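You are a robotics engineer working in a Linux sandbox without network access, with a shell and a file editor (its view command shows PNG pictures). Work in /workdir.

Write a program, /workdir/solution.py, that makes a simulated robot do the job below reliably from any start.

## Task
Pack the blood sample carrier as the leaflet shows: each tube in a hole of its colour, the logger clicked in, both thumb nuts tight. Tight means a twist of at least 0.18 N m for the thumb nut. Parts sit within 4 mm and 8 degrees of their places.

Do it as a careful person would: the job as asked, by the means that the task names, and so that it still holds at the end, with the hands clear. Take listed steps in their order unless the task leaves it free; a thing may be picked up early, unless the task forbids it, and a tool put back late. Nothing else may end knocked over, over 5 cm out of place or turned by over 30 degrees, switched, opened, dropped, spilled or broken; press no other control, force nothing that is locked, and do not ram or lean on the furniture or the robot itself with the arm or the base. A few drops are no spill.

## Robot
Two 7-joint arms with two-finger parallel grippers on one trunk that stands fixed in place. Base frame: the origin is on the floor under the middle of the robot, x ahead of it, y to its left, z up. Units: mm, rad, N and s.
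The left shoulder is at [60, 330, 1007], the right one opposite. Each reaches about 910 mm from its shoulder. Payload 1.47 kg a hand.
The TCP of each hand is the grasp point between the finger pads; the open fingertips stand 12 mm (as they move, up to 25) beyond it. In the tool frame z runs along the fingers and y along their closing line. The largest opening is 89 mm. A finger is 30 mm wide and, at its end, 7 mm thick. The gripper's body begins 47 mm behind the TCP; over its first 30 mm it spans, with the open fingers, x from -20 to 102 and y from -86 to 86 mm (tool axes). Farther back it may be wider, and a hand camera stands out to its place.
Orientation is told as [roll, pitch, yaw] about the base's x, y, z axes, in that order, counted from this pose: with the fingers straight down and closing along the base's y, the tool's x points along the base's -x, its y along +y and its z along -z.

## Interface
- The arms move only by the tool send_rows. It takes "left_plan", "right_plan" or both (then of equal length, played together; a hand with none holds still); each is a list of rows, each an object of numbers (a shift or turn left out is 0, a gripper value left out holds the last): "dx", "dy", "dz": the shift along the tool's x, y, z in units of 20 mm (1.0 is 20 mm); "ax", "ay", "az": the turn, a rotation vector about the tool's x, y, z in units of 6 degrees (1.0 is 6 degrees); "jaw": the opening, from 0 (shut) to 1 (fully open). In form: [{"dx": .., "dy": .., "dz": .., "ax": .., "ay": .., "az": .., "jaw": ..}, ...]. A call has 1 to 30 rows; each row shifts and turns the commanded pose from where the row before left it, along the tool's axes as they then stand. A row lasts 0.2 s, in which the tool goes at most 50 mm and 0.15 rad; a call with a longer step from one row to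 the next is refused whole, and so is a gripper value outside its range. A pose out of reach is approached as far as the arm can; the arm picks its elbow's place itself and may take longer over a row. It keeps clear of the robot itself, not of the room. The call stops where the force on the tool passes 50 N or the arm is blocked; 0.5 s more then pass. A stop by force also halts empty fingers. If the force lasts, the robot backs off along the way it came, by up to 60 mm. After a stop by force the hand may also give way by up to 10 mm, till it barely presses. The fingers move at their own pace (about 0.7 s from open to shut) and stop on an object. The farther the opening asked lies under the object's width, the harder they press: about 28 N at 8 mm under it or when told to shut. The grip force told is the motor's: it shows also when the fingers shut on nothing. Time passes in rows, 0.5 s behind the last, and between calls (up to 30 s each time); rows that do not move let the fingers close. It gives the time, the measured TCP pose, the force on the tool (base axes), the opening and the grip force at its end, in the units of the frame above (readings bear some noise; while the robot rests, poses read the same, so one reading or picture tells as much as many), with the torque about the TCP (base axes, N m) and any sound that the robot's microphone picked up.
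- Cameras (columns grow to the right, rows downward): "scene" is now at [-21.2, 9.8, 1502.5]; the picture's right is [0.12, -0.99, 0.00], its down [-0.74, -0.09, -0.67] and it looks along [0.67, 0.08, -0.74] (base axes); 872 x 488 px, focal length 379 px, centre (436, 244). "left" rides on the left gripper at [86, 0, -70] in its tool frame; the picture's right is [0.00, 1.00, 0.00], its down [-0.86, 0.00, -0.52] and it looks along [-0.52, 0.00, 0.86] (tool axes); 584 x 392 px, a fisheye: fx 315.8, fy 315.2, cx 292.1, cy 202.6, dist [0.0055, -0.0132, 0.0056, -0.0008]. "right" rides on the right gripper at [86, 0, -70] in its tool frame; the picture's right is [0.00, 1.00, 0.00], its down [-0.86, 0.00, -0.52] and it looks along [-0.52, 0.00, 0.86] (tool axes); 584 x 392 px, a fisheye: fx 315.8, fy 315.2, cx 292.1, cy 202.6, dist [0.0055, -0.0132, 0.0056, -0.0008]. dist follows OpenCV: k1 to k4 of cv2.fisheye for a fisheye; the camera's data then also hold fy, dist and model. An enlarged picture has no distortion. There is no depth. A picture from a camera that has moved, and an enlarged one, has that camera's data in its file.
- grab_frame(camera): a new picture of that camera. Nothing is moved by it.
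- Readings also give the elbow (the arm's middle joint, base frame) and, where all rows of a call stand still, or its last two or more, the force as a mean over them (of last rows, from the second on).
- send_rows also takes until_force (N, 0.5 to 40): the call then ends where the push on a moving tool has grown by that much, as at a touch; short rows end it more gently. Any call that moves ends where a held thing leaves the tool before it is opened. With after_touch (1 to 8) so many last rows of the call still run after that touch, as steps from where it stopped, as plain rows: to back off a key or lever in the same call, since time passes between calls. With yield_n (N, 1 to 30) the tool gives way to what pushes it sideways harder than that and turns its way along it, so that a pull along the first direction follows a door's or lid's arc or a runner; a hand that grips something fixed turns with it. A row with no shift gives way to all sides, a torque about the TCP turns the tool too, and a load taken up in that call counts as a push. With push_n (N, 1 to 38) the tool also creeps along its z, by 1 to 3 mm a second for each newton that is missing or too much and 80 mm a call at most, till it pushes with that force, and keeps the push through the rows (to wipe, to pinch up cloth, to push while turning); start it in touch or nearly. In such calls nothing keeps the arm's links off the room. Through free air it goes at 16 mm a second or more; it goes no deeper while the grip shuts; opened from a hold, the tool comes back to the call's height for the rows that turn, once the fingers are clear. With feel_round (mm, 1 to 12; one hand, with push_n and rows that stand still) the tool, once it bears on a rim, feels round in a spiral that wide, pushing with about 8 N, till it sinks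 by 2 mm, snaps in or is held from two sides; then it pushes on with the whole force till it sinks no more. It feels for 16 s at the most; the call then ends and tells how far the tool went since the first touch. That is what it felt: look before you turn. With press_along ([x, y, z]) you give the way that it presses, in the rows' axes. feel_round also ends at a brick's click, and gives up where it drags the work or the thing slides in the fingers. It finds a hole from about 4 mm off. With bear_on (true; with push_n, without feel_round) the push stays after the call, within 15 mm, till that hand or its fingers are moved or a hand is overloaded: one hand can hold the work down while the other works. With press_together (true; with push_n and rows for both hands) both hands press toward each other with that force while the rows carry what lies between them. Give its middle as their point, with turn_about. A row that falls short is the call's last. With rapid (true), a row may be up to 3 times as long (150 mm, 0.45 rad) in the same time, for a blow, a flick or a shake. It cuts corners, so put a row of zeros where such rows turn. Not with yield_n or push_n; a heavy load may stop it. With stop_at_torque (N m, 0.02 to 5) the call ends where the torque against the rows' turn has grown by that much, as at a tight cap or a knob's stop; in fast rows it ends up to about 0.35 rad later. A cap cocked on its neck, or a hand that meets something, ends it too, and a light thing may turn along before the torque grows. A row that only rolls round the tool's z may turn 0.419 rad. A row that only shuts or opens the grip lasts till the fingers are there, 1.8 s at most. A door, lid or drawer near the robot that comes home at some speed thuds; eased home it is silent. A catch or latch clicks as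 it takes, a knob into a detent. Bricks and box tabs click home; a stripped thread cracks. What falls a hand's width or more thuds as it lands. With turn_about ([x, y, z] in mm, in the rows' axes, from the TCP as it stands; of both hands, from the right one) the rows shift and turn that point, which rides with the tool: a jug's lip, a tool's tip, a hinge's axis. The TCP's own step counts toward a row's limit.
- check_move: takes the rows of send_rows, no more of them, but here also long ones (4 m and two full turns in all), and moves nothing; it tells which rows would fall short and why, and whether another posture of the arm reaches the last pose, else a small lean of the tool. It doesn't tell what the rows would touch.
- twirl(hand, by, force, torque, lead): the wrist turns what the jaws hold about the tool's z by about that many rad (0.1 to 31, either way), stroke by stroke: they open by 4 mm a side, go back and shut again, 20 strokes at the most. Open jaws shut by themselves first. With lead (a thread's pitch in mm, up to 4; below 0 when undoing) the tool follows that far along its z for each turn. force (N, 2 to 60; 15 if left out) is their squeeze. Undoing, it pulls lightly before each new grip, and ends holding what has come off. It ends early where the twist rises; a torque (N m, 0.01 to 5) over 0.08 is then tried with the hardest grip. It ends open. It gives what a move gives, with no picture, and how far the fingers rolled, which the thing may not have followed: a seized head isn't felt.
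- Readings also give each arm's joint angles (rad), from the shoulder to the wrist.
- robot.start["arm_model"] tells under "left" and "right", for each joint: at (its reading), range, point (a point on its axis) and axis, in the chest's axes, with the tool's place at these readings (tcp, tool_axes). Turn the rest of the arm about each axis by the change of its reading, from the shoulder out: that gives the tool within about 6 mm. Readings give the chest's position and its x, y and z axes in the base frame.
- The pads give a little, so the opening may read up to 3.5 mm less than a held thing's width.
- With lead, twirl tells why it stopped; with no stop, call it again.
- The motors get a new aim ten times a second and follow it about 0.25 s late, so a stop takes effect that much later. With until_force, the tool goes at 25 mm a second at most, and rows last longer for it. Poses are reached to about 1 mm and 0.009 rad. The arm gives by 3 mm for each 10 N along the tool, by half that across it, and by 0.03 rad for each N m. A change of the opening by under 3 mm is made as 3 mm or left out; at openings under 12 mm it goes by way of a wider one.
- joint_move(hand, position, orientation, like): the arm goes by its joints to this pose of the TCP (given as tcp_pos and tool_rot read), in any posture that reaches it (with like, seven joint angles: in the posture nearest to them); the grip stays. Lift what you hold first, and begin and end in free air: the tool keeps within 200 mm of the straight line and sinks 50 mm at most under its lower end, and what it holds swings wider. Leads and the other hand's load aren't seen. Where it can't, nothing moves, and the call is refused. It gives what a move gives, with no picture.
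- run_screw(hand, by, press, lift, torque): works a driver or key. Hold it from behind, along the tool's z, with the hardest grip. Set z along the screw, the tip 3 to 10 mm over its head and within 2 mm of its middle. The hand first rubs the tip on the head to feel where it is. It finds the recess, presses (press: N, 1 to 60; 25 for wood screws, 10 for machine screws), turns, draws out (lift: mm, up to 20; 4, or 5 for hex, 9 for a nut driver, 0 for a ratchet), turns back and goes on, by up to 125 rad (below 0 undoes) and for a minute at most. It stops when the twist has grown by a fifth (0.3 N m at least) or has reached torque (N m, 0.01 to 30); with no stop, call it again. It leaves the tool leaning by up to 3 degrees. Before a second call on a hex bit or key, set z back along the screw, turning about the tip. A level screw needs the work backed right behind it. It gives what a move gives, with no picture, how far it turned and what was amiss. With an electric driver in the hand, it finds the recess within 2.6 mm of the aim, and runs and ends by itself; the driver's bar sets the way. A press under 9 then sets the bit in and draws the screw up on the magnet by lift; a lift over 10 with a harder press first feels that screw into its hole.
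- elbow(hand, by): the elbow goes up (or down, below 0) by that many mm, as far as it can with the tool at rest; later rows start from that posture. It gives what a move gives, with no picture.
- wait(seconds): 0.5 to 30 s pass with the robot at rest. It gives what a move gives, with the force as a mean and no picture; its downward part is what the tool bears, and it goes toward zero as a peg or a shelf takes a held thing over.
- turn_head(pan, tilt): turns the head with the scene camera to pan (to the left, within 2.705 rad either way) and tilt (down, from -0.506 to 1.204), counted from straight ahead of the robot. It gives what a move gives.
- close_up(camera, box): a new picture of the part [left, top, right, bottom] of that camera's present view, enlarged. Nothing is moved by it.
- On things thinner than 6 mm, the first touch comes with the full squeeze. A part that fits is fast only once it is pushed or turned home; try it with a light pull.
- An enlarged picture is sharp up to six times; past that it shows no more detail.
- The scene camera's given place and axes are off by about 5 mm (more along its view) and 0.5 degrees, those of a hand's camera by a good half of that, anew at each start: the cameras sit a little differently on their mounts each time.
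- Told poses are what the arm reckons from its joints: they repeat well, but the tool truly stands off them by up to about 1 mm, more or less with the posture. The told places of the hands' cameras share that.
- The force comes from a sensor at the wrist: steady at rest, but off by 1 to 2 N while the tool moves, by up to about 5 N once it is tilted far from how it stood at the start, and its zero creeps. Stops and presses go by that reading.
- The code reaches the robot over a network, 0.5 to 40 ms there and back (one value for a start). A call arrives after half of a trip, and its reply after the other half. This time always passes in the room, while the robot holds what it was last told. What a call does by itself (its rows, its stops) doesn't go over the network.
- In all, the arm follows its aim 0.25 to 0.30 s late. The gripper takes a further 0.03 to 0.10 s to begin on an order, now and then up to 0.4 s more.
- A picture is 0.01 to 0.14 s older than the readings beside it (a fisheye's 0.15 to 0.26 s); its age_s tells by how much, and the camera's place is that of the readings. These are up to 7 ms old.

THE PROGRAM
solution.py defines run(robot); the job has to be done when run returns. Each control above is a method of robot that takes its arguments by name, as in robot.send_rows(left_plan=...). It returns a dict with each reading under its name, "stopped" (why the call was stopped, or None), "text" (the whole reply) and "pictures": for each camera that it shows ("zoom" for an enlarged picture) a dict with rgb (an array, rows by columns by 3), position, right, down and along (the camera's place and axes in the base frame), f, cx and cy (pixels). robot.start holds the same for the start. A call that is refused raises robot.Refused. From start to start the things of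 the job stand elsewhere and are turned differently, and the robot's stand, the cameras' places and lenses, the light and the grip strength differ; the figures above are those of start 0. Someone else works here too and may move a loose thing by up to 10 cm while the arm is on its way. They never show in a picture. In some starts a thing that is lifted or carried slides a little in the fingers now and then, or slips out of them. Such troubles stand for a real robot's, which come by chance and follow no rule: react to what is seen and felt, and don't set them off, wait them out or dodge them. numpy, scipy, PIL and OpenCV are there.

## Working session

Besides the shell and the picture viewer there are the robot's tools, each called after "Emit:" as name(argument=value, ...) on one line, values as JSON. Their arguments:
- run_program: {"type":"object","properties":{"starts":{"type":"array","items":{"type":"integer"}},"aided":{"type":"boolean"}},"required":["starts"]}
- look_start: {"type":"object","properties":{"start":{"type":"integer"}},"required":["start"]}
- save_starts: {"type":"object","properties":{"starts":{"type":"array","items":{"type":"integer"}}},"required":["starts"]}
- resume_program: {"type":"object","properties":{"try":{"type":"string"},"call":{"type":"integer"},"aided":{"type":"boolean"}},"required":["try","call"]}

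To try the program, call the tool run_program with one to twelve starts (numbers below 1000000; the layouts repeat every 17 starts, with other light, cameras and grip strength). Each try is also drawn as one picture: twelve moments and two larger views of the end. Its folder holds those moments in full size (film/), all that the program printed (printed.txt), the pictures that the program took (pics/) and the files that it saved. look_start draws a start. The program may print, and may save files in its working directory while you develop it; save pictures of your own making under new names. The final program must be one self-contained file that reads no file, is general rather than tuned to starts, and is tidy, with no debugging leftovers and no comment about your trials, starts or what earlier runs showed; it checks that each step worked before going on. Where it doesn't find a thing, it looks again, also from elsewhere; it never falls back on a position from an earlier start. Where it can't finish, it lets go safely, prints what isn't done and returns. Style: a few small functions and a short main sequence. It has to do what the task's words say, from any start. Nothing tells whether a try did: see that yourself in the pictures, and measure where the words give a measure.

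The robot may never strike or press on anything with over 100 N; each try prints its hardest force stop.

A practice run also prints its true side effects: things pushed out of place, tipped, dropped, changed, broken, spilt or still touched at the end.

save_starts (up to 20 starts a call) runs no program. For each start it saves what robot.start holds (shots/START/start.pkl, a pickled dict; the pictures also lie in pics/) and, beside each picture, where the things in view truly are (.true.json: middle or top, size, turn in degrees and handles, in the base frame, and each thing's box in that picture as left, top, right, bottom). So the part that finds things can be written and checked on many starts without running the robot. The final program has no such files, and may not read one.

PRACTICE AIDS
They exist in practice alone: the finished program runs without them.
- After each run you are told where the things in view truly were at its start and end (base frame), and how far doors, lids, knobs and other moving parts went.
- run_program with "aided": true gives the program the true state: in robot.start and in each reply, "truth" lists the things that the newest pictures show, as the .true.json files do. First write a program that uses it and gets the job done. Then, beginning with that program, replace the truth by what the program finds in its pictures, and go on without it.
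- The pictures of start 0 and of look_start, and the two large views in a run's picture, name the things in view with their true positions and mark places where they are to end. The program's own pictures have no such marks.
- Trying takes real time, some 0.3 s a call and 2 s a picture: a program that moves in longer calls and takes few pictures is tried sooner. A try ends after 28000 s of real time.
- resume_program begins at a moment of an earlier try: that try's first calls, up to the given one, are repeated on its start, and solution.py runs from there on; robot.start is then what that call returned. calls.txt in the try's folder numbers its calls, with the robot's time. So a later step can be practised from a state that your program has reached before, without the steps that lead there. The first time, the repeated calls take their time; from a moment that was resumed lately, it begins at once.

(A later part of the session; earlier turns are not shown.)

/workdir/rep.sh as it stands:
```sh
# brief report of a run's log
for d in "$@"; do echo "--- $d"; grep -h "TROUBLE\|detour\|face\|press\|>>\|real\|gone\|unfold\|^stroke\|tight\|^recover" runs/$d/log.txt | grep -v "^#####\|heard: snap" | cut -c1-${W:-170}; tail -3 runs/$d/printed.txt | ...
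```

Emit:
run_program(starts=[108,109,110,111,112,113,114,115,116,117,118,119])

```text
start 108: the program ran to its end; ended at 1165 s after 734 calls; force stops 0; side effects: none; picture: runs/040_start108/film.png
truly, at the start (base frame, mm): sample carrier middle [682.0, 46.0, 803.0], turned -90.0 degrees; white tube rack middle [560.0, 250.0, 761.0], turned -109.0 degrees; carrier lid middle [696.0, -279.0, 796.0], turned 98.0 degrees; purple sample tube middle [698.0, 278.0, 788.0], turned -127.0 degrees; purple sample tube middle [705.0, 223.0, 788.0], turned -127.0 degrees; red sample tube middle [747.0, 342.0, 788.0], turned -77.0 degrees; red sample tube middle [753.0, 287.0, 788.0], turned -77.0 degrees; yellow sample tube middle [674.0, 246.0, 788.0], turned -152.0 degrees; yellow sample tube middle [777.0, 319.0, 788.0], turned -152.0 degrees; green sample tube middle [723.0, 310.0, 788.0], turned -102.0 degrees; green sample tube middle [729.0, 255.0, 788.0], turned -102.0 degrees; cool pack middle [544.0, -175.0, 784.0], turned 120.0 degrees; cool pack middle [806.0, 4.0, 784.0], turned 96.0 degrees; temperature logger middle [519.0, 83.0, 782.0], turned -82.0 degrees; thumb nut middle [570.0, 33.0, 749.0], turned -115.0 degrees; thumb nut middle [779.0, 122.0, 749.0], turned -122.0 degrees
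truly, at the end (base frame, mm): sample carrier middle [681.0, 46.0, 803.0], turned -90.0 degrees; white tube rack middle [660.0, 46.0, 773.0], turned -90.0 degrees; carrier lid middle [682.0, 47.0, 822.0], turned 90.0 degrees; purple sample tube middle [646.0, 94.0, 802.0], turned -127.0 degrees; purple sample tube middle [674.0, 94.0, 802.0], turned 175.0 degrees; red sample tube middle [674.0, 62.0, 802.0], turned -167.0 degrees; red sample tube middle [646.0, 62.0, 802.0], turned -73.0 degrees; yellow sample tube middle [645.0, 29.0, 802.0], turned -157.0 degrees; yellow sample tube middle [674.0, 29.0, 802.0], turned 117.0 degrees; green sample tube middle [674.0, -2.0, 802.0], turned 168.0 degrees; green sample tube middle [645.0, -3.0, 802.0], turned -98.0 degrees; cool pack middle [716.0, 98.0, 796.0], turned 90.0 degrees; cool pack middle [716.0, -7.0, 796.0], turned 90.0 degrees; temperature logger middle [715.0, 46.0, 794.0], turned -90.0 degrees; thumb nut middle [681.0, -48.0, 860.0], turned -171.0 degrees; thumb nut middle [681.0, 140.0, 860.0], turned -155.0 degrees
The carrier is packed.

start 109: the program ran to its end; ended at 1126 s after 715 calls; force stops 0; side effects: none; picture: runs/040_start109/film.png
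truly, at the start (base frame, mm): sample carrier middle [697.0, -26.0, 803.0], turned -109.0 degrees; white tube rack middle [579.0, 245.0, 761.0], turned 86.0 degrees; carrier lid middle [678.0, -330.0, 796.0], turned 85.0 degrees; purple sample tube middle [718.0, 212.0, 788.0], turned -83.0 degrees; purple sample tube middle [760.0, 177.0, 788.0], turned -83.0 degrees; red sample tube middle [708.0, 291.0, 788.0], turned -33.0 degrees; red sample tube middle [751.0, 256.0, 788.0], turned -33.0 degrees; yellow sample tube middle [722.0, 172.0, 788.0], turned -108.0 degrees; yellow sample tube middle [746.0, 296.0, 788.0], turned -108.0 degrees; green sample tube middle [713.0, 252.0, 788.0], turned -58.0 degrees; green sample tube middle [755.0, 216.0, 788.0], turned -58.0 degrees; cool pack middle [545.0, -108.0, 784.0], turned -19.0 degrees; cool pack middle [567.0, -182.0, 784.0], turned -68.0 degrees; temperature logger middle [582.0, 130.0, 782.0], turned -65.0 degrees; thumb nut middle [565.0, 76.0, 749.0], turned -147.0 degrees; thumb nut middle [527.0, -296.0, 749.0], turned 95.0 degrees
truly, at the end (base frame, mm): sample carrier middle [695.0, -24.0, 803.0], turned -109.0 degrees; white tube rack middle [674.0, -18.0, 773.0], turned -109.0 degrees; carrier lid middle [696.0, -25.0, 822.0], turned 71.0 degrees; purple sample tube middle [678.0, 32.0, 802.0], turned -103.0 degrees; purple sample tube middle [704.0, 22.0, 802.0], turned -69.0 degrees; red sample tube middle [667.0, 2.0, 802.0], turned -53.0 degrees; red sample tube middle [693.0, -7.0, 802.0], turned -52.0 degrees; yellow sample tube middle [682.0, -38.0, 802.0], turned -65.0 degrees; yellow sample tube middle [656.0, -29.0, 802.0], turned -136.0 degrees; green sample tube middle [671.0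, -67.0, 802.0], turned -77.0 degrees; green sample tube middle [645.0, -59.0, 802.0], turned -88.0 degrees; cool pack middle [745.0, 15.0, 796.0], turned 71.0 degrees; cool pack middle [711.0, -86.0, 796.0], turned -109.0 degrees; temperature logger middle [727.0, -35.0, 794.0], turned -109.0 degrees; thumb nut middle [726.0, 64.0, 860.0], turned -137.0 degrees; thumb nut middle [665.0, -113.0, 860.0], turned 76.0 degrees
The carrier is packed.

start 110: the program ran to its end; ended at 1107 s after 683 calls; force stops 0; side effects: none; picture: runs/040_start110/film.png
truly, at the start (base frame, mm): sample carrier middle [612.0, -96.0, 803.0], turned -91.0 degrees; white tube rack middle [732.0, 84.0, 761.0], turned -174.0 degrees; carrier lid middle [775.0, -351.0, 796.0], turned 0.0 degrees; purple sample tube middle [649.0, 207.0, 788.0], turned -97.0 degrees; purple sample tube middle [682.0, 162.0, 788.0], turned -97.0 degrees; red sample tube middle [658.0, 286.0, 788.0], turned -47.0 degrees; red sample tube middle [691.0, 242.0, 788.0], turned -47.0 degrees; yellow sample tube middle [644.0, 167.0, 788.0], turned -122.0 degrees; yellow sample tube middle [696.0, 281.0, 788.0], turned -122.0 degrees; green sample tube middle [653.0, 246.0, 788.0], turned -72.0 degrees; green sample tube middle [686.0, 202.0, 788.0], turned -72.0 degrees; cool pack middle [516.0, -277.0, 784.0], turned -100.0 degrees; cool pack middle [581.0, -359.0, 784.0], turned 64.0 degrees; temperature logger middle [575.0, 131.0, 782.0], turned -81.0 degrees; thumb nut middle [713.0, -160.0, 749.0], turned 155.0 degrees; thumb nut middle [798.0, 233.0, 749.0], turned -90.0 degrees
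truly, at the end (base frame, mm): sample carrier middle [611.0, -95.0, 803.0], turned -91.0 degrees; white tube rack middle [588.0, -95.0, 773.0], turned -91.0 degrees; carrier lid middle [611.0, -95.0, 822.0], turned 89.0 degrees; purple sample tube middle [603.0, -47.0, 802.0], turned -157.0 degrees; purple sample tube middle [575.0, -47.0, 802.0], turned -97.0 degrees; red sample tube middle [603.0, -79.0, 802.0], turned -137.0 degrees; red sample tube middle [574.0, -79.0, 802.0], turned -44.0 degrees; yellow sample tube middle [573.0, -111.0, 802.0], turned -89.0 degrees; yellow sample tube middle [602.0, -112.0, 802.0], turned 146.0 degrees; green sample tube middle [601.0, -144.0, 802.0], turned -164.0 degrees; green sample tube middle [573.0, -143.0, 802.0], turned -66.0 degrees; cool pack middle [646.0, -43.0, 796.0], turned -91.0 degrees; cool pack middle [644.0, -149.0, 796.0], turned 89.0 degrees; temperature logger middle [645.0, -96.0, 794.0], turned -91.0 degrees; thumb nut middle [609.0, -189.0, 860.0], turned 123.0 degrees; thumb nut middle [613.0, -1.0, 860.0], turned -154.0 degrees
The carrier is packed.

start 111: the program ran to its end; ended at 1100 s after 707 calls; force stops 0; side effects: none; picture: runs/040_start111/film.png
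truly, at the start (base frame, mm): sample carrier middle [696.0, 102.0, 803.0], turned -69.0 degrees; white tube rack middle [564.0, 403.0, 761.0], turned -108.0 degrees; carrier lid middle [722.0, -181.0, 796.0], turned -78.0 degrees; purple sample tube middle [694.0, 322.0, 788.0], turned -64.0 degrees; purple sample tube middle [746.0, 302.0, 788.0], turned -64.0 degrees; red sample tube middle [660.0, 394.0, 788.0], turned -14.0 degrees; red sample tube middle [711.0, 374.0, 788.0], turned -14.0 degrees; yellow sample tube middle [712.0, 286.0, 788.0], turned -89.0 degrees; yellow sample tube middle [694.0, 410.0, 788.0], turned -89.0 degrees; green sample tube middle [677.0, 358.0, 788.0], turned -39.0 degrees; green sample tube middle [728.0, 338.0, 788.0], turned -39.0 degrees; cool pack middle [553.0, -88.0, 784.0], turned -10.0 degrees; cool pack middle [562.0, -184.0, 784.0], turned -147.0 degrees; temperature logger middle [562.0, 183.0, 782.0], turned -59.0 degrees; thumb nut middle [558.0, 124.0, 749.0], turned 156.0 degrees; thumb nut middle [574.0, -298.0, 749.0], turned 179.0 degrees
truly, at the end (base frame, mm): sample carrier middle [694.0, 100.0, 803.0], turned -70.0 degrees; white tube rack middle [673.0, 91.0, 773.0], turned -70.0 degrees; carrier lid middle [695.0, 99.0, 822.0], turned -70.0 degrees; purple sample tube middle [669.0, 142.0, 802.0], turned -131.0 degrees; purple sample tube middle [643.0, 132.0, 802.0], turned -74.0 degrees; red sample tube middle [680.0, 111.0, 802.0], turned -113.0 degrees; red sample tube middle [653.0, 102.0, 802.0], turned -25.0 degrees; yellow sample tube middle [691.0, 81.0, 802.0], turned -157.0 degrees; yellow sample tube middle [665.0, 72.0, 802.0], turned -69.0 degrees; green sample tube middle [676.0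, 42.0, 802.0], turned -29.0 degrees; green sample tube middle [702.0, 51.0, 802.0], turned -110.0 degrees; cool pack middle [708.0, 161.0, 796.0], turned 110.0 degrees; cool pack middle [744.0, 61.0, 796.0], turned -70.0 degrees; temperature logger middle [726.0, 111.0, 794.0], turned -70.0 degrees; thumb nut middle [662.0, 188.0, 860.0], turned 112.0 degrees; thumb nut middle [726.0, 11.0, 860.0], turned 134.0 degrees
The carrier is packed.

start 112: the program ran to its end; ended at 2135 s after 1281 calls; force stops 0; side effects: none; picture: runs/040_start112/film.png
truly, at the start (base frame, mm): sample carrier middle [719.0, -93.0, 803.0], turned -102.0 degrees; white tube rack middle [603.0, 176.0, 761.0], turned 111.0 degrees; carrier lid middle [691.0, -330.0, 796.0], turned 23.0 degrees; purple sample tube middle [715.0, 143.0, 788.0], turned -100.0 degrees; purple sample tube middle [745.0, 97.0, 788.0], turned -100.0 degrees; red sample tube middle [729.0, 222.0, 788.0], turned -50.0 degrees; red sample tube middle [759.0, 175.0, 788.0], turned -50.0 degrees; yellow sample tube middle [707.0, 103.0, 788.0], turned -125.0 degrees; yellow sample tube middle [766.0, 215.0, 788.0], turned -125.0 degrees; green sample tube middle [722.0, 182.0, 788.0], turned -75.0 degrees; green sample tube middle [752.0, 136.0, 788.0], turned -75.0 degrees; cool pack middle [626.0, -497.0, 784.0], turned -174.0 degrees; cool pack middle [550.0, -161.0, 784.0], turned -17.0 degrees; temperature logger middle [597.0, 52.0, 782.0], turned -91.0 degrees; thumb nut middle [603.0, -71.0, 749.0], turned -164.0 degrees; thumb nut middle [540.0, 63.0, 749.0], turned -166.0 degrees
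truly, at the end (base frame, mm): sample carrier middle [714.0, -91.0, 803.0], turned -102.0 degrees; white tube rack middle [692.0, -87.0, 773.0], turned -101.0 degrees; carrier lid middle [715.0, -91.0, 822.0], turned 78.0 degrees; purple sample tube middle [715.0, -43.0, 802.0], turned -106.0 degrees; purple sample tube middle [687.0, -37.0, 802.0], turned -109.0 degrees; red sample tube middle [709.0, -74.0, 802.0], turned -36.0 degrees; red sample tube middle [681.0, -68.0, 802.0], turned -55.0 degrees; yellow sample tube middle [702.0, -105.0, 802.0], turned -75.0 degrees; yellow sample tube middle [674.0, -100.0, 802.0], turned -141.0 degrees; green sample tube middle [668.0, -131.0, 802.0], turned -78.0 degrees; green sample tube middle [696.0, -136.0, 802.0], turned -94.0 degrees; cool pack middle [737.0, -150.0, 796.0], turned -102.0 degrees; cool pack middle [758.0, -45.0, 796.0], turned -102.0 degrees; temperature logger middle [747.0, -98.0, 794.0], turned -102.0 degrees; thumb nut middle [604.0, -73.0, 749.0], turned -163.0 degrees; thumb nut middle [733.0, 1.0, 865.0], turned 26.0 degrees
Trouble (put on a thumb nut): the thumb nut is not in its seat
Trouble (put on a thumb nut): the thumb nut does not go in
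Trouble (put on a thumb nut): the thumb nut does not go in
Trouble (put on a thumb nut): the thumb nut does not go in
Trouble (put on a thumb nut): the thumb nut does not go in
Not done: put on a thumb nut; put on a thumb nut; tighten a thumb nut; tighten a thumb nut

start 113: the program ran to its end; ended at 1201 s after 775 calls; force stops 0; side effects: none; picture: runs/040_start113/film.png
truly, at the start (base frame, mm): sample carrier middle [675.0, -106.0, 803.0], turned -89.0 degrees; white tube rack middle [579.0, 150.0, 761.0], turned -92.0 degrees; carrier lid middle [650.0, -356.0, 796.0], turned 91.0 degrees; purple sample tube middle [667.0, 135.0, 788.0], turned -82.0 degrees; purple sample tube middle [710.0, 101.0, 788.0], turned -82.0 degrees; red sample tube middle [656.0, 214.0, 788.0], turned -32.0 degrees; red sample tube middle [700.0, 180.0, 788.0], turned -32.0 degrees; yellow sample tube middle [673.0, 95.0, 788.0], turned -107.0 degrees; yellow sample tube middle [694.0, 220.0, 788.0], turned -107.0 degrees; green sample tube middle [662.0, 175.0, 788.0], turned -57.0 degrees; green sample tube middle [705.0, 140.0, 788.0], turned -57.0 degrees; cool pack middle [544.0, -237.0, 784.0], turned 116.0 degrees; cool pack middle [545.0, -478.0, 784.0], turned -90.0 degrees; temperature logger middle [558.0, -3.0, 782.0], turned -91.0 degrees; thumb nut middle [566.0, -59.0, 749.0], turned 85.0 degrees; thumb nut middle [531.0, -324.0, 749.0], turned -67.0 degrees
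truly, at the end (base frame, mm): sample carrier middle [675.0, -106.0, 803.0], turned -90.0 degrees; white tube rack middle [653.0, -106.0, 773.0], turned -89.0 degrees; carrier lid middle [675.0, -107.0, 822.0], turned 90.0 degrees; purple sample tube middle [638.0, -58.0, 802.0], turned -50.0 degrees; purple sample tube middle [666.0, -58.0, 802.0], turned -145.0 degrees; red sample tube middle [667.0, -90.0, 802.0], turned -93.0 degrees; red sample tube middle [638.0, -90.0, 802.0], turned -93.0 degrees; yellow sample tube middle [667.0, -122.0, 802.0], turned -45.0 degrees; yellow sample tube middle [639.0, -122.0, 802.0], turned -160.0 degrees; green sample tube middle [667.0, -153.0, 802.0], turned 5.0 degrees; green sample tube middle [639.0, -154.0, 802.0], turned -60.0 degrees; cool pack middle [710.0, -159.0, 796.0], turned 90.0 degrees; cool pack middle [709.0, -52.0, 796.0], turned -90.0 degrees; temperature logger middle [709.0, -106.0, 794.0], turned -90.0 degrees; thumb nut middle [675.0, -200.0, 860.0], turned 24.0 degrees; thumb nut middle [675.0, -12.0, 860.0], turned -49.0 degrees
Trouble (put in the rack): stopped in row 3 (right hand): the held thing left the tool; the commanded pose is now the measured one
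Trouble (put on the lid): the lid is not where it was
Trouble (put on a thumb nut): the thumb nut is not where it was
The carrier is packed.

start 114: the program ran to its end; ended at 1050 s after 673 calls; force stops 0; side effects: none; picture: runs/040_start114/film.png
truly, at the start (base frame, mm): sample carrier middle [660.0, 27.0, 803.0], turned -91.0 degrees; white tube rack middle [549.0, 295.0, 761.0], turned -91.0 degrees; carrier lid middle [752.0, -288.0, 796.0], turned 148.0 degrees; purple sample tube middle [661.0, 254.0, 788.0], turned -79.0 degrees; purple sample tube middle [706.0, 222.0, 788.0], turned -79.0 degrees; red sample tube middle [646.0, 333.0, 788.0], turned -29.0 degrees; red sample tube middle [691.0, 301.0, 788.0], turned -29.0 degrees; yellow sample tube middle [669.0, 215.0, 788.0], turned -104.0 degrees; yellow sample tube middle [684.0, 340.0, 788.0], turned -104.0 degrees; green sample tube middle [654.0, 294.0, 788.0], turned -54.0 degrees; green sample tube middle [699.0, 261.0, 788.0], turned -54.0 degrees; cool pack middle [797.0, 126.0, 784.0], turned -96.0 degrees; cool pack middle [546.0, -140.0, 784.0], turned -140.0 degrees; temperature logger middle [563.0, 147.0, 782.0], turned -75.0 degrees; thumb nut middle [522.0, -245.0, 749.0], turned -57.0 degrees; thumb nut middle [550.0, 59.0, 749.0], turned -142.0 degrees
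truly, at the end (base frame, mm): sample carrier middle [659.0, 28.0, 803.0], turned -90.0 degrees; white tube rack middle [636.0, 28.0, 773.0], turned -91.0 degrees; carrier lid middle [660.0, 28.0, 822.0], turned 90.0 degrees; purple sample tube middle [650.0, 76.0, 802.0], turned -110.0 degrees; purple sample tube middle [622.0, 76.0, 802.0], turned -83.0 degrees; red sample tube middle [651.0, 44.0, 802.0], turned -91.0 degrees; red sample tube middle [622.0, 44.0, 802.0], turned 0.0 degrees; yellow sample tube middle [622.0, 12.0, 802.0], turned -114.0 degrees; yellow sample tube middle [651.0, 12.0, 802.0], turned 166.0 degrees; green sample tube middle [650.0, -21.0, 802.0], turned -144.0 degrees; green sample tube middle [621.0, -20.0, 802.0], turned -55.0 degrees; cool pack middle [693.0, -25.0, 796.0], turned -90.0 degrees; cool pack middle [693.0, 81.0, 796.0], turned -91.0 degrees; temperature logger middle [693.0, 27.0, 794.0], turned -90.0 degrees; thumb nut middle [659.0, 122.0, 860.0], turned -60.0 degrees; thumb nut middle [658.0, -66.0, 860.0], turned 157.0 degrees
The carrier is packed.

start 115: the program ran to its end; ended at 1139 s after 706 calls; force stops 0; side effects: none; picture: runs/040_start115/film.png
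truly, at the start (base frame, mm): sample carrier middle [697.0, -50.0, 803.0], turned 116.0 degrees; white tube rack middle [575.0, 196.0, 761.0], turned 107.0 degrees; carrier lid middle [747.0, -318.0, 796.0], turned -94.0 degrees; purple sample tube middle [690.0, 187.0, 788.0], turned -76.0 degrees; purple sample tube middle [737.0, 157.0, 788.0], turned -76.0 degrees; red sample tube middle [671.0, 264.0, 788.0], turned -26.0 degrees; red sample tube middle [717.0, 235.0, 788.0], turned -26.0 degrees; yellow sample tube middle [700.0, 148.0, 788.0], turned -101.0 degrees; yellow sample tube middle [707.0, 273.0, 788.0], turned -101.0 degrees; green sample tube middle [680.0, 225.0, 788.0], turned -51.0 degrees; green sample tube middle [727.0, 196.0, 788.0], turned -51.0 degrees; cool pack middle [540.0, -243.0, 784.0], turned 121.0 degrees; cool pack middle [626.0, -403.0, 784.0], turned 9.0 degrees; temperature logger middle [556.0, 7.0, 782.0], turned -113.0 degrees; thumb nut middle [530.0, 82.0, 749.0], turned 65.0 degrees; thumb nut middle [624.0, -222.0, 749.0], turned 103.0 degrees
truly, at the end (base frame, mm): sample carrier middle [697.0, -50.0, 803.0], turned 116.0 degrees; white tube rack middle [717.0, -40.0, 773.0], turned 116.0 degrees; carrier lid middle [698.0, -50.0, 822.0], turned -64.0 degrees; purple sample tube middle [751.0, -77.0, 802.0], turned -80.0 degrees; purple sample tube middle [726.0, -90.0, 802.0], turned -113.0 degrees; red sample tube middle [712.0, -60.0, 802.0], turned -90.0 degrees; red sample tube middle [736.0, -49.0, 802.0], turned -25.0 degrees; yellow sample tube middle [723.0, -20.0, 802.0], turned -109.0 degrees; yellow sample tube middle [698.0, -31.0, 802.0], turned -167.0 degrees; green sample tube middle [684.0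, -2.0, 802.0], turned -115.0 degrees; green sample tube middle [709.0, 9.0, 802.0], turned -26.0 degrees; cool pack middle [690.0, -113.0, 796.0], turned 115.0 degrees; cool pack middle [644.0, -18.0, 796.0], turned 115.0 degrees; temperature logger middle [666.0, -65.0, 794.0], turned 115.0 degrees; thumb nut middle [738.0, -135.0, 860.0], turned 35.0 degrees; thumb nut middle [656.0, 34.0, 860.0], turned 98.0 degrees
The carrier is packed.

start 116: the program ran to its end; ended at 1113 s after 696 calls; force stops 0; side effects: none; picture: runs/040_start116/film.png
truly, at the start (base frame, mm): sample carrier middle [675.0, 87.0, 803.0], turned -92.0 degrees; white tube rack middle [640.0, 327.0, 761.0], turned 63.0 degrees; carrier lid middle [663.0, -157.0, 796.0], turned -88.0 degrees; purple sample tube middle [741.0, 307.0, 788.0], turned -92.0 degrees; purple sample tube middle [777.0, 265.0, 788.0], turned -92.0 degrees; red sample tube middle [744.0, 387.0, 788.0], turned -42.0 degrees; red sample tube middle [780.0, 345.0, 788.0], turned -42.0 degrees; yellow sample tube middle [739.0, 267.0, 788.0], turned -117.0 degrees; yellow sample tube middle [782.0, 385.0, 788.0], turned -117.0 degrees; green sample tube middle [742.0, 347.0, 788.0], turned -67.0 degrees; green sample tube middle [779.0, 305.0, 788.0], turned -67.0 degrees; cool pack middle [549.0, -16.0, 784.0], turned -153.0 degrees; cool pack middle [547.0, -123.0, 784.0], turned 106.0 degrees; temperature logger middle [525.0, 61.0, 782.0], turned -111.0 degrees; thumb nut middle [781.0, 113.0, 749.0], turned -143.0 degrees; thumb nut middle [607.0, -311.0, 749.0], turned 23.0 degrees
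truly, at the end (base frame, mm): sample carrier middle [673.0, 87.0, 803.0], turned -93.0 degrees; white tube rack middle [651.0, 88.0, 773.0], turned -93.0 degrees; carrier lid middle [673.0, 87.0, 822.0], turned -93.0 degrees; purple sample tube middle [667.0, 136.0, 802.0], turned -65.0 degrees; purple sample tube middle [639.0, 137.0, 802.0], turned -93.0 degrees; red sample tube middle [666.0, 104.0, 802.0], turned -135.0 degrees; red sample tube middle [638.0, 105.0, 802.0], turned -47.0 degrees; yellow sample tube middle [665.0, 72.0, 802.0], turned 147.0 degrees; yellow sample tube middle [636.0, 73.0, 802.0], turned -116.0 degrees; green sample tube middle [663.0, 40.0, 802.0], turned -160.0 degrees; green sample tube middle [634.0, 41.0, 802.0], turned -70.0 degrees; cool pack middle [711.0, 138.0, 796.0], turned -93.0 degrees; cool pack middle [706.0, 32.0, 796.0], turned 87.0 degrees; temperature logger middle [707.0, 85.0, 794.0], turned -93.0 degrees; thumb nut middle [678.0, 181.0, 860.0], turned 156.0 degrees; thumb nut middle [669.0, -7.0, 860.0], turned 24.0 degrees
The carrier is packed.

start 117: the program ran to its end; ended at 1243 s after 803 calls; force stops 0; side effects: none; picture: runs/040_start117/film.png
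truly, at the start (base frame, mm): sample carrier middle [730.0, -60.0, 803.0], turned -107.0 degrees; white tube rack middle [609.0, 286.0, 761.0], turned 86.0 degrees; carrier lid middle [753.0, -349.0, 796.0], turned 170.0 degrees; purple sample tube middle [722.0, 214.0, 788.0], turned -69.0 degrees; purple sample tube middle [772.0, 190.0, 788.0], turned -69.0 degrees; red sample tube middle [693.0, 288.0, 788.0], turned -19.0 degrees; red sample tube middle [743.0, 265.0, 788.0], turned -19.0 degrees; yellow sample tube middle [736.0, 176.0, 788.0], turned -94.0 degrees; yellow sample tube middle [728.0, 302.0, 788.0], turned -94.0 degrees; green sample tube middle [707.0, 251.0, 788.0], turned -44.0 degrees; green sample tube middle [757.0, 227.0, 788.0], turned -44.0 degrees; cool pack middle [589.0, -105.0, 784.0], turned -29.0 degrees; cool pack middle [589.0, -229.0, 784.0], turned -106.0 degrees; temperature logger middle [530.0, 76.0, 782.0], turned -108.0 degrees; thumb nut middle [588.0, -341.0, 749.0], turned 1.0 degrees; thumb nut middle [550.0, -160.0, 749.0], turned -3.0 degrees
truly, at the end (base frame, mm): sample carrier middle [729.0, -59.0, 803.0], turned -107.0 degrees; white tube rack middle [708.0, -53.0, 773.0], turned -107.0 degrees; carrier lid middle [730.0, -60.0, 822.0], turned -107.0 degrees; purple sample tube middle [709.0, -4.0, 802.0], turned -58.0 degrees; purple sample tube middle [736.0, -12.0, 802.0], turned -115.0 degrees; red sample tube middle [727.0, -43.0, 802.0], turned -40.0 degrees; red sample tube middle [700.0, -35.0, 802.0], turned -42.0 degrees; yellow sample tube middle [717.0, -73.0, 802.0], turned -52.0 degrees; yellow sample tube middle [690.0, -65.0, 802.0], turned -104.0 degrees; green sample tube middle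 [707.0, -103.0, 802.0], turned -63.0 degrees; green sample tube middle [681.0, -96.0, 802.0], turned -62.0 degrees; cool pack middle [747.0, -120.0, 796.0], turned -107.0 degrees; cool pack middle [777.0, -19.0, 796.0], turned -107.0 degrees; temperature logger middle [762.0, -69.0, 794.0], turned -106.0 degrees; thumb nut middle [702.0, -149.0, 860.0], turned -14.0 degrees; thumb nut middle [756.0, 31.0, 860.0], turned -19.0 degrees
The carrier is packed.

start 118: the program ran to its end; ended at 1108 s after 714 calls; force stops 0; side effects: none; picture: runs/040_start118/film.png
truly, at the start (base frame, mm): sample carrier middle [725.0, 94.0, 803.0], turned -99.0 degrees; white tube rack middle [564.0, 338.0, 761.0], turned 72.0 degrees; carrier lid middle [757.0, -190.0, 796.0], turned 89.0 degrees; purple sample tube middle [695.0, 313.0, 788.0], turned -97.0 degrees; purple sample tube middle [728.0, 268.0, 788.0], turned -97.0 degrees; red sample tube middle [704.0, 392.0, 788.0], turned -47.0 degrees; red sample tube middle [738.0, 348.0, 788.0], turned -47.0 degrees; yellow sample tube middle [691.0, 273.0, 788.0], turned -122.0 degrees; yellow sample tube middle [742.0, 388.0, 788.0], turned -122.0 degrees; green sample tube middle [700.0, 352.0, 788.0], turned -72.0 degrees; green sample tube middle [733.0, 308.0, 788.0], turned -72.0 degrees; cool pack middle [562.0, -13.0, 784.0], turned -15.0 degrees; cool pack middle [655.0, -85.0, 784.0], turned 119.0 degrees; temperature logger middle [579.0, 186.0, 782.0], turned -83.0 degrees; thumb nut middle [548.0, 113.0, 749.0], turned -22.0 degrees; thumb nut middle [570.0, -306.0, 749.0], turned 85.0 degrees
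truly, at the end (base frame, mm): sample carrier middle [723.0, 94.0, 803.0], turned -100.0 degrees; white tube rack middle [701.0, 98.0, 773.0], turned -100.0 degrees; carrier lid middle [724.0, 93.0, 822.0], turned 80.0 degrees; purple sample tube middle [696.0, 148.0, 802.0], turned -108.0 degrees; purple sample tube middle [723.0, 142.0, 802.0], turned -75.0 degrees; red sample tube middle [717.0, 111.0, 802.0], turned -57.0 degrees; red sample tube middle [690.0, 115.0, 802.0], turned -55.0 degrees; yellow sample tube middle [685.0, 84.0, 802.0], turned -129.0 degrees; yellow sample tube middle [712.0, 80.0, 802.0], turned -128.0 degrees; green sample tube middle [706.0, 48.0, 802.0], turned -76.0 degrees; green sample tube middle [679.0, 53.0, 802.0], turned -74.0 degrees; cool pack middle [766.0, 140.0, 796.0], turned 80.0 degrees; cool pack middle [747.0, 36.0, 796.0], turned 80.0 degrees; temperature logger middle [756.0, 88.0, 794.0], turned -99.0 degrees; thumb nut middle [739.0, 187.0, 860.0], turned -38.0 degrees; thumb nut middle [707.0, 1.0, 860.0], turned 72.0 degrees
The carrier is packed.

start 119: the program ran to its end; ended at 1406 s after 868 calls; force stops 0; side effects: none; picture: runs/040_start119/film.png
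truly, at the start (base frame, mm): sample carrier middle [732.0, 102.0, 803.0], turned -106.0 degrees; white tube rack middle [687.0, 485.0, 761.0], turned 174.0 degrees; carrier lid middle [676.0, -179.0, 796.0], turned -95.0 degrees; purple sample tube middle [694.0, 307.0, 788.0], turned -89.0 degrees; purple sample tube middle [732.0, 268.0, 788.0], turned -89.0 degrees; red sample tube middle [692.0, 387.0, 788.0], turned -39.0 degrees; red sample tube middle [731.0, 348.0, 788.0], turned -39.0 degrees; yellow sample tube middle [694.0, 267.0, 788.0], turned -114.0 degrees; yellow sample tube middle [730.0, 388.0, 788.0], turned -114.0 degrees; green sample tube middle [693.0, 347.0, 788.0], turned -64.0 degrees; green sample tube middle [732.0, 308.0, 788.0], turned -64.0 degrees; cool pack middle [790.0, -83.0, 784.0], turned -69.0 degrees; cool pack middle [561.0, -113.0, 784.0], turned 114.0 degrees; temperature logger middle [578.0, 92.0, 782.0], turned -103.0 degrees; thumb nut middle [541.0, -240.0, 749.0], turned 73.0 degrees; thumb nut middle [526.0, 134.0, 749.0], turned -121.0 degrees
truly, at the end (base frame, mm): sample carrier middle [730.0, 103.0, 803.0], turned -107.0 degrees; white tube rack middle [708.0, 110.0, 773.0], turned -107.0 degrees; carrier lid middle [731.0, 103.0, 822.0], turned -107.0 degrees; purple sample tube middle [710.0, 160.0, 802.0], turned -103.0 degrees; purple sample tube middle [736.0, 152.0, 802.0], turned -77.0 degrees; red sample tube middle [727.0, 121.0, 802.0], turned 33.0 degrees; red sample tube middle [700.0, 129.0, 802.0], turned -58.0 degrees; yellow sample tube middle [717.0, 91.0, 802.0], turned -71.0 degrees; yellow sample tube middle [690.0, 98.0, 802.0], turned -128.0 degrees; green sample tube middle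 [707.0, 60.0, 802.0], turned -87.0 degrees; green sample tube middle [680.0, 68.0, 802.0], turned -84.0 degrees; cool pack middle [747.0, 42.0, 796.0], turned -107.0 degrees; cool pack middle [779.0, 144.0, 796.0], turned 73.0 degrees; temperature logger middle [762.0, 93.0, 794.0], turned -108.0 degrees; thumb nut middle [702.0, 13.0, 860.0], turned 117.0 degrees; thumb nut middle [758.0, 193.0, 860.0], turned -139.0 degrees
Trouble (put in the rack): stopped in row 3 (left hand): the held thing left the tool; the commanded pose is now the measured one
The carrier is packed.
```

```bash
cd /workdir; sh rep.sh runs/040_* 2>/dev/null | head -0; for n in 112 113 119; do sh rep.sh 040_start$n; done; grep -n "" runs/040_start112/log.txt | sed -n '/put on the lid/,$p' | cut -c1-200 | head -60
```

```text
--- 040_start112
detour <620.0 260.0 740.0|-0.0 -0.0 -135.0> 
unfold [-1.7 0.3 1.5 1.7 -0.3 1.3 -0.1] 
face 0.86 0.00 1.00 #55
pressed [1.2 0.4 -1.1] [0.3, 0.6, 1.4] snap <762.1 -99.2 863.2|-176.5 -23.2 -15.4> 
   >> 741.60 ['the right tool went since the first touch: [-6.9, 2.1, -0.8]'] 
TROUBLE the thumb nut is not in its seat 
   >> 883.80 ['the right tool went since the first touch: [1.4, -3.3, -0.2]'] 
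   >> 897.00 ['the right tool went since the first touch: [-6.0, 8.9, -1.0]'] 
   >> 922.00 ['the right tool went since the first touch: [0.7, -3.6, -0.1]'] 
   >> 946.80 ['the right tool went since the first touch: [1.0, -3.6, -0.1]'] 
   >> 971.80 ['the right tool went since the first touch: [2.4, 0.3, -0.2]'] 
   >> 996.70 ['the right tool went since the first touch: [1.0, -3.9, -0.1]'] 
   >> 1021.40 ['the right tool went since the first touch: [2.9, 0.6, -0.1]'] 
   >> 1047.10 ['the right tool went since the first touch: [2.8, -0.2, -0.2]'] 
   >> 1071.90 ['the right tool went since the first touch: [1.3, -3.9, -0.1]'] 
TROUBLE the thumb nut does not go in 
   >> 1216.20 ['the right tool went since the first touch: [2.9, 0.8, -0.3]'] 
   >> 1239.20 ['the right tool went since the first touch: [1.7, -3.1, -0.1]'] 
   >> 1264.10 ['the right tool went since the first touch: [2.6, 1.1, -0.2]'] 
   >> 1289.20 ['the right tool went since the first touch: [0.9, -3.9, -0.1]'] 
   >> 1314.20 ['the right tool went since the first touch: [3.1, 0.4, -0.2]'] 
   >> 1339.10 ['the right tool went since the first touch: [2.6, 0.3, -0.1]'] 
   >> 1364.10 ['the right tool went since the first touch: [1.0, -3.4, -0.2]'] 
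   >> 1389.10 ['the right tool went since the first touch: [3.2, -0.5, -0.2]'] 
   >> 1414.20 ['the right tool went since the first touch: [3.4, 0.6, -0.1]'] 
TROUBLE the thumb nut does not go in 
   >> 1562.20 ['the right tool went since the first touch: [1.3, -3.7, -0.3]'] 
   >> 1585.30 ['the right tool went since the first touch: [0.8, -3.5, -0.2]'] 
   >> 1609.40 ['the right tool went since the first touch: [2.4, 1.3, -0.2]'] 
   >> 1634.30 ['the right tool went since the first touch: [2.9, 0.3, -0.1]'] 
   >> 1659.10 ['the right tool went since the first touch: [2.6, 0.6, -0.1]'] 
   >> 1684.10 ['the right tool went since the first touch: [2.9, 0.0, -0.3]'] 
   >> 1708.80 ['the right tool went since the first touch: [3.7, -0.1, -0.1]'] 
   >> 1734.10 ['the right tool went since the first touch: [2.4, 1.1, 0.0]'] 
   >> 1759.20 ['the right tool went since the first touch: [0.5, -3.8, 0.0]'] 
TROUBLE the thumb nut does not go in 
   >> 1910.40 ['the right tool went since the first touch: [2.7, 0.3, -0.3]'] 
   >> 1934.20 ['the right tool went since the first touch: [1.1, -3.5, -0.1]'] 
   >> 1958.60 ['the right tool went since the first touch: [3.1, -0.1, -0.2]'] 
   >> 1983.50 ['the right tool went since the first touch: [1.2, -3.7, -0.1]'] 
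   >> 2008.40 ['the right tool went since the first touch: [1.4, -4.3, -0.2]'] 
   >> 2034.90 ['the right tool went since the first touch: [2.6, 0.8, -0.1]'] 
   >> 2060.20 ['the right tool went since the first touch: [1.3, -3.5, -0.1]'] 
   >> 2086.60 ['the right tool went since the first touch: [3.0, 0.9, -0.1]'] 
   >> 2111.70 ['the right tool went since the first touch: [2.8, 0.6, -0.1]'] 
TROUBLE the thumb nut does not go in 
real 1539.36 cpu 27.61 
--- 040_start113
   >> 122.70 ['stopped in row 3 (right hand): the held thing left the tool; the commanded pose is now the measured one'] 
TROUBLE stopped in row 3 (right hand): the held thing left the tool; the commanded pose is now the measured one 
face 0.95 0.00 1.00 #59
pressed [1.3 0.4 -0.1] [-0.4, 0.0, 0.8] snap <709.8 -106.2 861.0|178.5 23.5 0.0> 
TROUBLE the lid is not where it was 
TROUBLE the thumb nut is not where it was 
stroke right 0.00 118.98 -64.37 
stroke right 0.00 103.52 -79.83 
real 695.96 cpu 17.23 
--- 040_start119
   >> 131.30 ['heard: thud', 'stopped in row 3 (left hand): the held thing left the tool; the commanded pose is now the measured one'] 
TROUBLE stopped in row 3 (left hand): the held thing left the tool; the commanded pose is now the measured one 
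detour <540.0 -20.0 740.0|-0.0 -0.0 -90.0> 
face 0.86 0.00 1.00 #61
pressed [1.3 -0.7 0.6] [0.0, -0.6, 2.0] snap <772.3 91.6 864.0|175.0 -23.0 23.0> 
   >> 727.20 ['the left tool went since the first touch: [-1.5, 0.9, -8.0]', 'stopped in row 3 (left hand): it sank and bears again, or is held from two sides; the comman
   >> 768.40 ['the right tool went since the first touch: [-0.9, -0.8, -7.4]', 'stopped in row 3 (right hand): it sank and bears again, or is held from two sides; the com
stroke left 10.00 52.42 -74.51 
stroke left 15.00 37.33 -89.60 
real 811.32 cpu 15.64 
163:##### put on the lid 486 
164:== lid right 1.72 width 76 lean 15.00 drop 0 [0.2 1.0 0.2 0.8 -0.2 1.2 0.1] 
165:  at lid 0.79 0.87 <690.0 -329.4 740.0|-0.0 0.0 -157.5> #60
166:  at lid 0.88 0.87 <690.0 -329.5 740.0|0.0 -0.0 -157.5> #61
167:  gripped 75.90 27.00 <0.4 0.1 -0.2|0.1 -0.1 0.2> 
168:  held 0.71 0.53 <-1.9 0.2 0.7|-0.1 0.5 -0.1> carrier 0.82 0.31 <719.0 -94.1 740.0|-0.0 0.0 -102.2> #62
169:    gap [-0.3 0.4 14.2] [-0.004 0.001 0.001] [-2.4, 1.2, -1.4] 
170:    gap [-0.3 1.0 -0.9] [-0.003 -0.000 0.002] [-0.9, 1.3, -1.5] 
171:  placed 0.91 0.66 <-1.1 0.6 -0.5|0.5 0.0 -0.0> #63
172:##### put on a thumb nut 516 
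173:== thumb nut right 1.66 width 28 lean 20.00 drop 0 [0.4 0.7 0.0 1.3 -0.2 0.9 0.7] 
174:  at thumb nut 1.00 1.00 <538.5 61.3 740.0|0.0 -0.0 29.6> #64
175:  at thumb nut 0.96 1.00 <538.8 61.2 740.0|0.0 -0.0 29.6> #65
176:  gripped 27.30 22.40 <0.2 -0.0 -0.2|0.1 0.0 -0.0> 
177:  held 0.98 0.65 <-0.2 0.5 -0.0|-0.1 -0.1 -0.0> carrier 0.75 0.20 <718.2 -93.3 740.0|-0.0 0.0 -102.1> #66
178:    gap [-0.4 -0.3 7.3] [-0.003 -0.002 -0.003] [0.3, 0.5, 1.7] 
179:   >> 741.60 ['the right tool went since the first touch: [-6.9, 2.1, -0.8]'] 
180:    gap [-7.2 2.6 -0.6] [0.014 -0.012 -0.010] [7.6, 3.7, 4.6] 
181:  placed 0.37 0.84 <3.1 -0.5 -1.9|-0.0 0.0 0.2> #67
182:  placed 0.37 1.00 <-0.4 4.2 -0.5|-0.1 -0.0 -0.0> #68
183:  placed 1.00 1.00 <-3.2 6.5 0.9|-0.1 -0.0 0.0> #69
184:TROUBLE the thumb nut is not in its seat 
185:##### put on a thumb nut 556 
186:survey #70
187:survey #71
188:survey #72
189:survey #73
190:survey #74
191:survey #75
192:survey #76
193:survey #77
194:survey #78
195:survey #79
196:survey #80
197:survey #81
198:survey #82
199:survey #83
200:== thumb nut right 2.03 width 28 lean 25.00 drop 0 [0.1 0.1 0.7 1.5 -0.3 1.3 0.8] 
201:  at thumb nut 1.00 1.00 <601.6 -71.7 740.0|0.0 -0.0 30.7> #84
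202:  at thumb nut 1.00 1.00 <601.5 -72.1 740.0|0.0 -0.0 30.7> #85
203:  gripped 26.80 23.20 <0.0 0.7 -0.2|0.1 -0.1 -0.1> 
204:  held 0.66 0.65 <-0.8 0.4 1.0|-0.1 -1.0 -0.1> carrier 0.77 0.19 <723.6 -93.5 740.0|-0.0 0.0 -102.0> #86
205:    gap [0.4 0.4 16.5] [0.003 0.001 -0.001] [1.4, 0.9, 2.3] 
206:   >> 883.80 ['the right tool went since the first touch: [1.4, -3.3, -0.2]'] 
207:    gap [1.6 -2.8 16.3] [0.006 -0.007 0.001] [3.2, 1.8, 7.3] 
208:    gap [-0.0 -1.3 18.0] [-0.002 -0.005 -0.002] [1.8, 0.7, 2.6] 
209:   >> 897.00 ['the right tool went since the first touch: [-6.0, 8.9, -1.0]'] 
210:    gap [-5.7 7.8 17.0] [0.004 -0.009 -0.004] [1.4, 2.2, 7.0] 
211:  held 0.68 0.64 <-0.7 0.5 -0.1|-0.1 -0.5 -0.1> carrier 0.74 0.19 <724.9 -94.1 740.0|-0.0 0.0 -101.9> #87
212:    gap [0.2 1.5 16.6] [-0.004 0.004 -0.003] [1.3, 0.4, 2.6] 
213:   >> 922.00 ['the right tool went since the first touch: [0.7, -3.6, -0.1]'] 
214:    gap [1.5 -2.1 16.6] [0.004 -0.003 -0.008] [3.3, 2.4, 7.3] 
215:  held 0.61 0.65 <-1.1 0.4 0.5|-0.0 -1.2 -0.0> carrier 0.77 0.20 <724.4 -94.1 740.0|-0.0 0.0 -101.9> #88
216:    gap [-0.0 1.1 15.8] [-0.004 0.000 -0.003] [1.0, 0.8, 2.9] 
217:   >> 946.80 ['the right tool went since the first touch: [1.0, -3.6, -0.1]'] 
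218:    gap [1.5 -2.6 15.8] [0.002 -0.003 0.000] [2.4, 1.4, 7.4] 
219:  held 0.65 0.68 <-1.2 0.6 0.7|-0.1 -1.3 -0.1> carrier 0.78 0.19 <724.6 -94.1 740.0|-0.0 0.0 -101.9> #89
220:    gap [0.8 0.4 15.3] [0.000 -0.005 -0.000] [1.0, 0.6, 2.7] 
221:   >> 971.80 ['the right tool went since the first touch: [2.4, 0.3, -0.2]'] 
222:    gap [3.1 0.9 15.4] [-0.001 -0.002 0.006] [0.5, 2.2, 6.6] 
```

```bash
cd /workdir && for n in 113 119; do grep -v "^survey" runs/040_start$n/log.txt | sed -n '/put in the rack/,/purple/p' | cut -c1-200 | head -30; done; grep -v "^survey" runs/040_start113/log.txt | sed -n '/put on the lid/,/tighten/p' | cut -c1-200; grep -h "held " runs/040_*/log.txt | awk '{print $2}' | sort -n | head -20 | tr '\n' ' '
```

```text
##### put in the rack 75 
== rack right 3.62 width 56 lean 15.00 drop 0 [0.5 0.1 -0.1 1.5 -0.1 1.2 0.4] 
  at rack 1.00 1.00 <579.6 149.8 740.0|0.0 0.0 -91.7> #9
  at rack 1.00 1.00 <579.3 149.5 740.0|-0.0 -0.0 -91.7> #10
  gripped 56.10 22.30 <0.0 -0.1 -0.4|0.0 -0.1 -0.0> 
   >> 122.70 ['stopped in row 3 (right hand): the held thing left the tool; the commanded pose is now the measured one'] 
TROUBLE stopped in row 3 (right hand): the held thing left the tool; the commanded pose is now the measured one 
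##### put in the rack 92 
found rack 0.91 <567.5 137.8 740.0|0.0 -0.0 -76.0> 
== rack right 2.75 width 56 lean 10.00 drop 0 [0.3 0.1 0.1 1.5 -0.2 1.2 0.4] 
  at rack 1.00 1.00 <568.0 137.8 740.0|-0.0 -0.0 -76.2> #15
  at rack 1.00 1.00 <567.7 138.2 740.0|-0.0 -0.0 -76.2> #16
  gripped 56.10 22.60 <-0.0 -0.5 0.1|0.1 0.2 -0.1> 
  held 1.00 0.95 <0.5 0.7 -0.2|-0.0 -0.1 0.1> carrier 0.94 0.39 <675.7 -106.3 740.1|0.0 -0.0 -89.4> #17
    gap [-0.7 -0.4 15.6] [0.001 -0.002 -0.000] [0.1, -0.4, -0.9] 
    gap [-0.2 0.1 0.5] [0.001 -0.002 0.002] [-1.1, -0.6, 3.3] 
  placed 1.00 1.00 <0.4 0.2 -0.2|-0.0 -0.2 0.1> #18
##### put in a purple tube 142 
##### put in the rack 76 
== rack left 3.54 width 56 lean 10.00 drop 0 [-0.1 0.0 -0.2 1.7 0.1 1.2 -0.4] 
  at rack 1.00 1.00 <684.8 485.7 740.0|-0.0 0.0 173.5> #9
  at rack 1.00 1.00 <684.5 485.7 740.0|0.0 0.0 173.5> #10
  gripped 56.00 25.70 <-0.5 -0.2 0.1|0.1 -0.1 0.0> 
   >> 131.30 ['heard: thud', 'stopped in row 3 (left hand): the held thing left the tool; the commanded pose is now the measured one'] 
TROUBLE stopped in row 3 (left hand): the held thing left the tool; the commanded pose is now the measured one 
##### put in the rack 95 
found rack 0.89 <666.8 449.0 740.0|-0.0 -0.0 -165.1> 
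== rack left 5.33 width 56 lean 0.00 drop 0 [-0.2 0.0 -0.2 1.7 0.1 1.2 -0.4] 
  at rack 1.00 1.00 <666.3 448.7 740.0|-0.0 -0.0 -165.1> #15
  at rack 0.98 1.00 <666.2 448.8 740.0|-0.0 -0.0 -165.1> #16
  gripped 56.00 25.00 <-0.1 -0.2 -0.2|-0.2 -0.0 0.1> 
  held 1.00 0.95 <0.3 -0.7 -0.7|-0.0 0.0 0.0> carrier 1.00 0.23 <731.2 102.9 740.0|-0.0 0.0 -106.6> #17
    gap [0.2 -0.5 15.7] [-0.002 0.001 0.000] [0.3, -0.1, -1.0] 
    gap [0.2 -0.5 0.9] [0.004 0.000 0.002] [-1.7, 0.1, 3.6] 
  placed 1.00 1.00 <0.2 0.5 0.2|-0.1 -0.0 0.1> #18
##### put in a purple tube 145 
##### put on the lid 489 
== lid right 0.92 width 76 lean 5.00 drop 0 [0.1 0.9 0.5 0.9 -0.4 1.4 0.2] 
  at lid 0.54 0.87 <649.9 -356.0 740.0|0.0 0.0 -88.8> #64
  at lid 0.49 0.87 <650.3 -355.5 740.0|0.0 0.0 -88.9> #65
TROUBLE the lid is not where it was 
##### put on the lid 498 
found lid 0.77 <650.7 -356.1 740.0|-0.0 -0.0 91.2> 
== lid right 0.92 width 76 lean 5.00 drop 0 [-0.4 0.1 0.8 1.5 -0.2 1.2 0.5] 
  at lid 0.52 0.86 <650.1 -355.9 740.0|0.0 0.0 -88.8> #70
  at lid 0.52 0.86 <650.2 -355.9 740.0|0.0 0.0 -88.8> #71
  gripped 75.90 22.90 <-0.1 0.3 -0.1|0.1 0.0 0.1> 
  held 0.42 0.55 <-0.5 -0.0 0.3|0.1 4.1 1.1> carrier 0.87 0.30 <676.6 -106.7 740.0|0.0 0.0 -89.2> #72
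    gap [0.4 0.1 13.2] [-0.001 -0.004 -0.002] [0.1, 0.0, -2.8] 
    gap [0.1 -0.1 0.1] [-0.002 -0.004 -0.001] [0.3, 0.3, 0.5] 
  placed 0.88 0.60 <0.7 -0.7 -0.9|0.4 0.1 -0.0> #73
##### put on a thumb nut 548 
== thumb nut right 1.42 width 28 lean 5.00 drop 0 [-0.0 0.7 0.6 1.4 -0.4 1.1 0.6] 
  at thumb nut 1.00 1.00 <531.6 -324.5 740.0|0.0 -0.0 1.2> #74
  at thumb nut 0.00 1.00 <531.6 -324.5 740.0|0.0 -0.0 1.2> #75
TROUBLE the thumb nut is not where it was 
##### put on a thumb nut 557 
found thumb nut 0.91 <563.3 -386.3 740.0|-0.0 -0.0 0.5> 
== thumb nut right 1.40 width 28 lean 10.00 drop 0 [-0.3 0.1 0.8 1.5 -0.2 1.2 0.5] 
  at thumb nut 1.00 1.00 <563.1 -386.5 740.0|-0.0 -0.0 0.5> #80
  at thumb nut 1.00 1.00 <562.6 -386.4 740.0|-0.0 -0.0 0.5> #81
  gripped 27.60 19.70 <-0.4 -0.4 0.3|-0.0 -0.1 0.1> 
  held 1.00 0.66 <-0.9 0.7 0.8|-0.1 -0.0 -0.1> carrier 0.51 0.24 <675.7 -106.8 740.0|0.0 0.0 -89.4> #82
    gap [0.0 -0.1 6.3] [-0.007 -0.006 -0.000] [-0.6, -0.4, 2.5] 
    gap [-0.7 -0.7 -1.1] [-0.006 0.001 0.002] [-2.0, -1.1, 1.6] 
  placed 0.93 1.00 <-0.5 0.2 -0.4|0.0 -0.0 -0.2> #83
##### put on a thumb nut 607 
== thumb nut right 2.48 width 28 lean 30.00 drop 0 [0.0 0.8 0.7 1.2 -0.4 1.1 -0.4] 
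  at thumb nut 1.00 1.00 <567.0 -59.0 740.0|0.0 -0.0 29.6> #84
  at thumb nut 0.88 1.00 <566.9 -59.2 740.0|0.0 -0.0 29.6> #85
  gripped 27.60 21.30 <-0.3 -0.4 -0.6|0.0 0.0 -0.1> 
  held 0.92 0.69 <0.1 0.5 0.3|-0.1 0.3 -0.0> carrier 0.34 0.21 <676.0 -110.6 740.0|0.0 0.0 -89.4> #86
    gap [-0.1 0.6 5.2] [-0.005 0.002 0.001] [0.8, -0.2, -0.7] 
    gap [-0.0 0.0 0.4] [-0.005 0.000 0.001] [-0.7, -1.0, 2.5] 
  placed 0.88 1.00 <0.0 0.1 0.7|0.1 0.0 0.1> #87
##### tighten a thumb nut 637 
stopped stopped 0.35 0.36 0.40 0.40 0.42 0.43 0.50 0.50 0.52 0.52 0.53 0.54 0.55 0.56 0.56 0.56 0.57 0.57 
```

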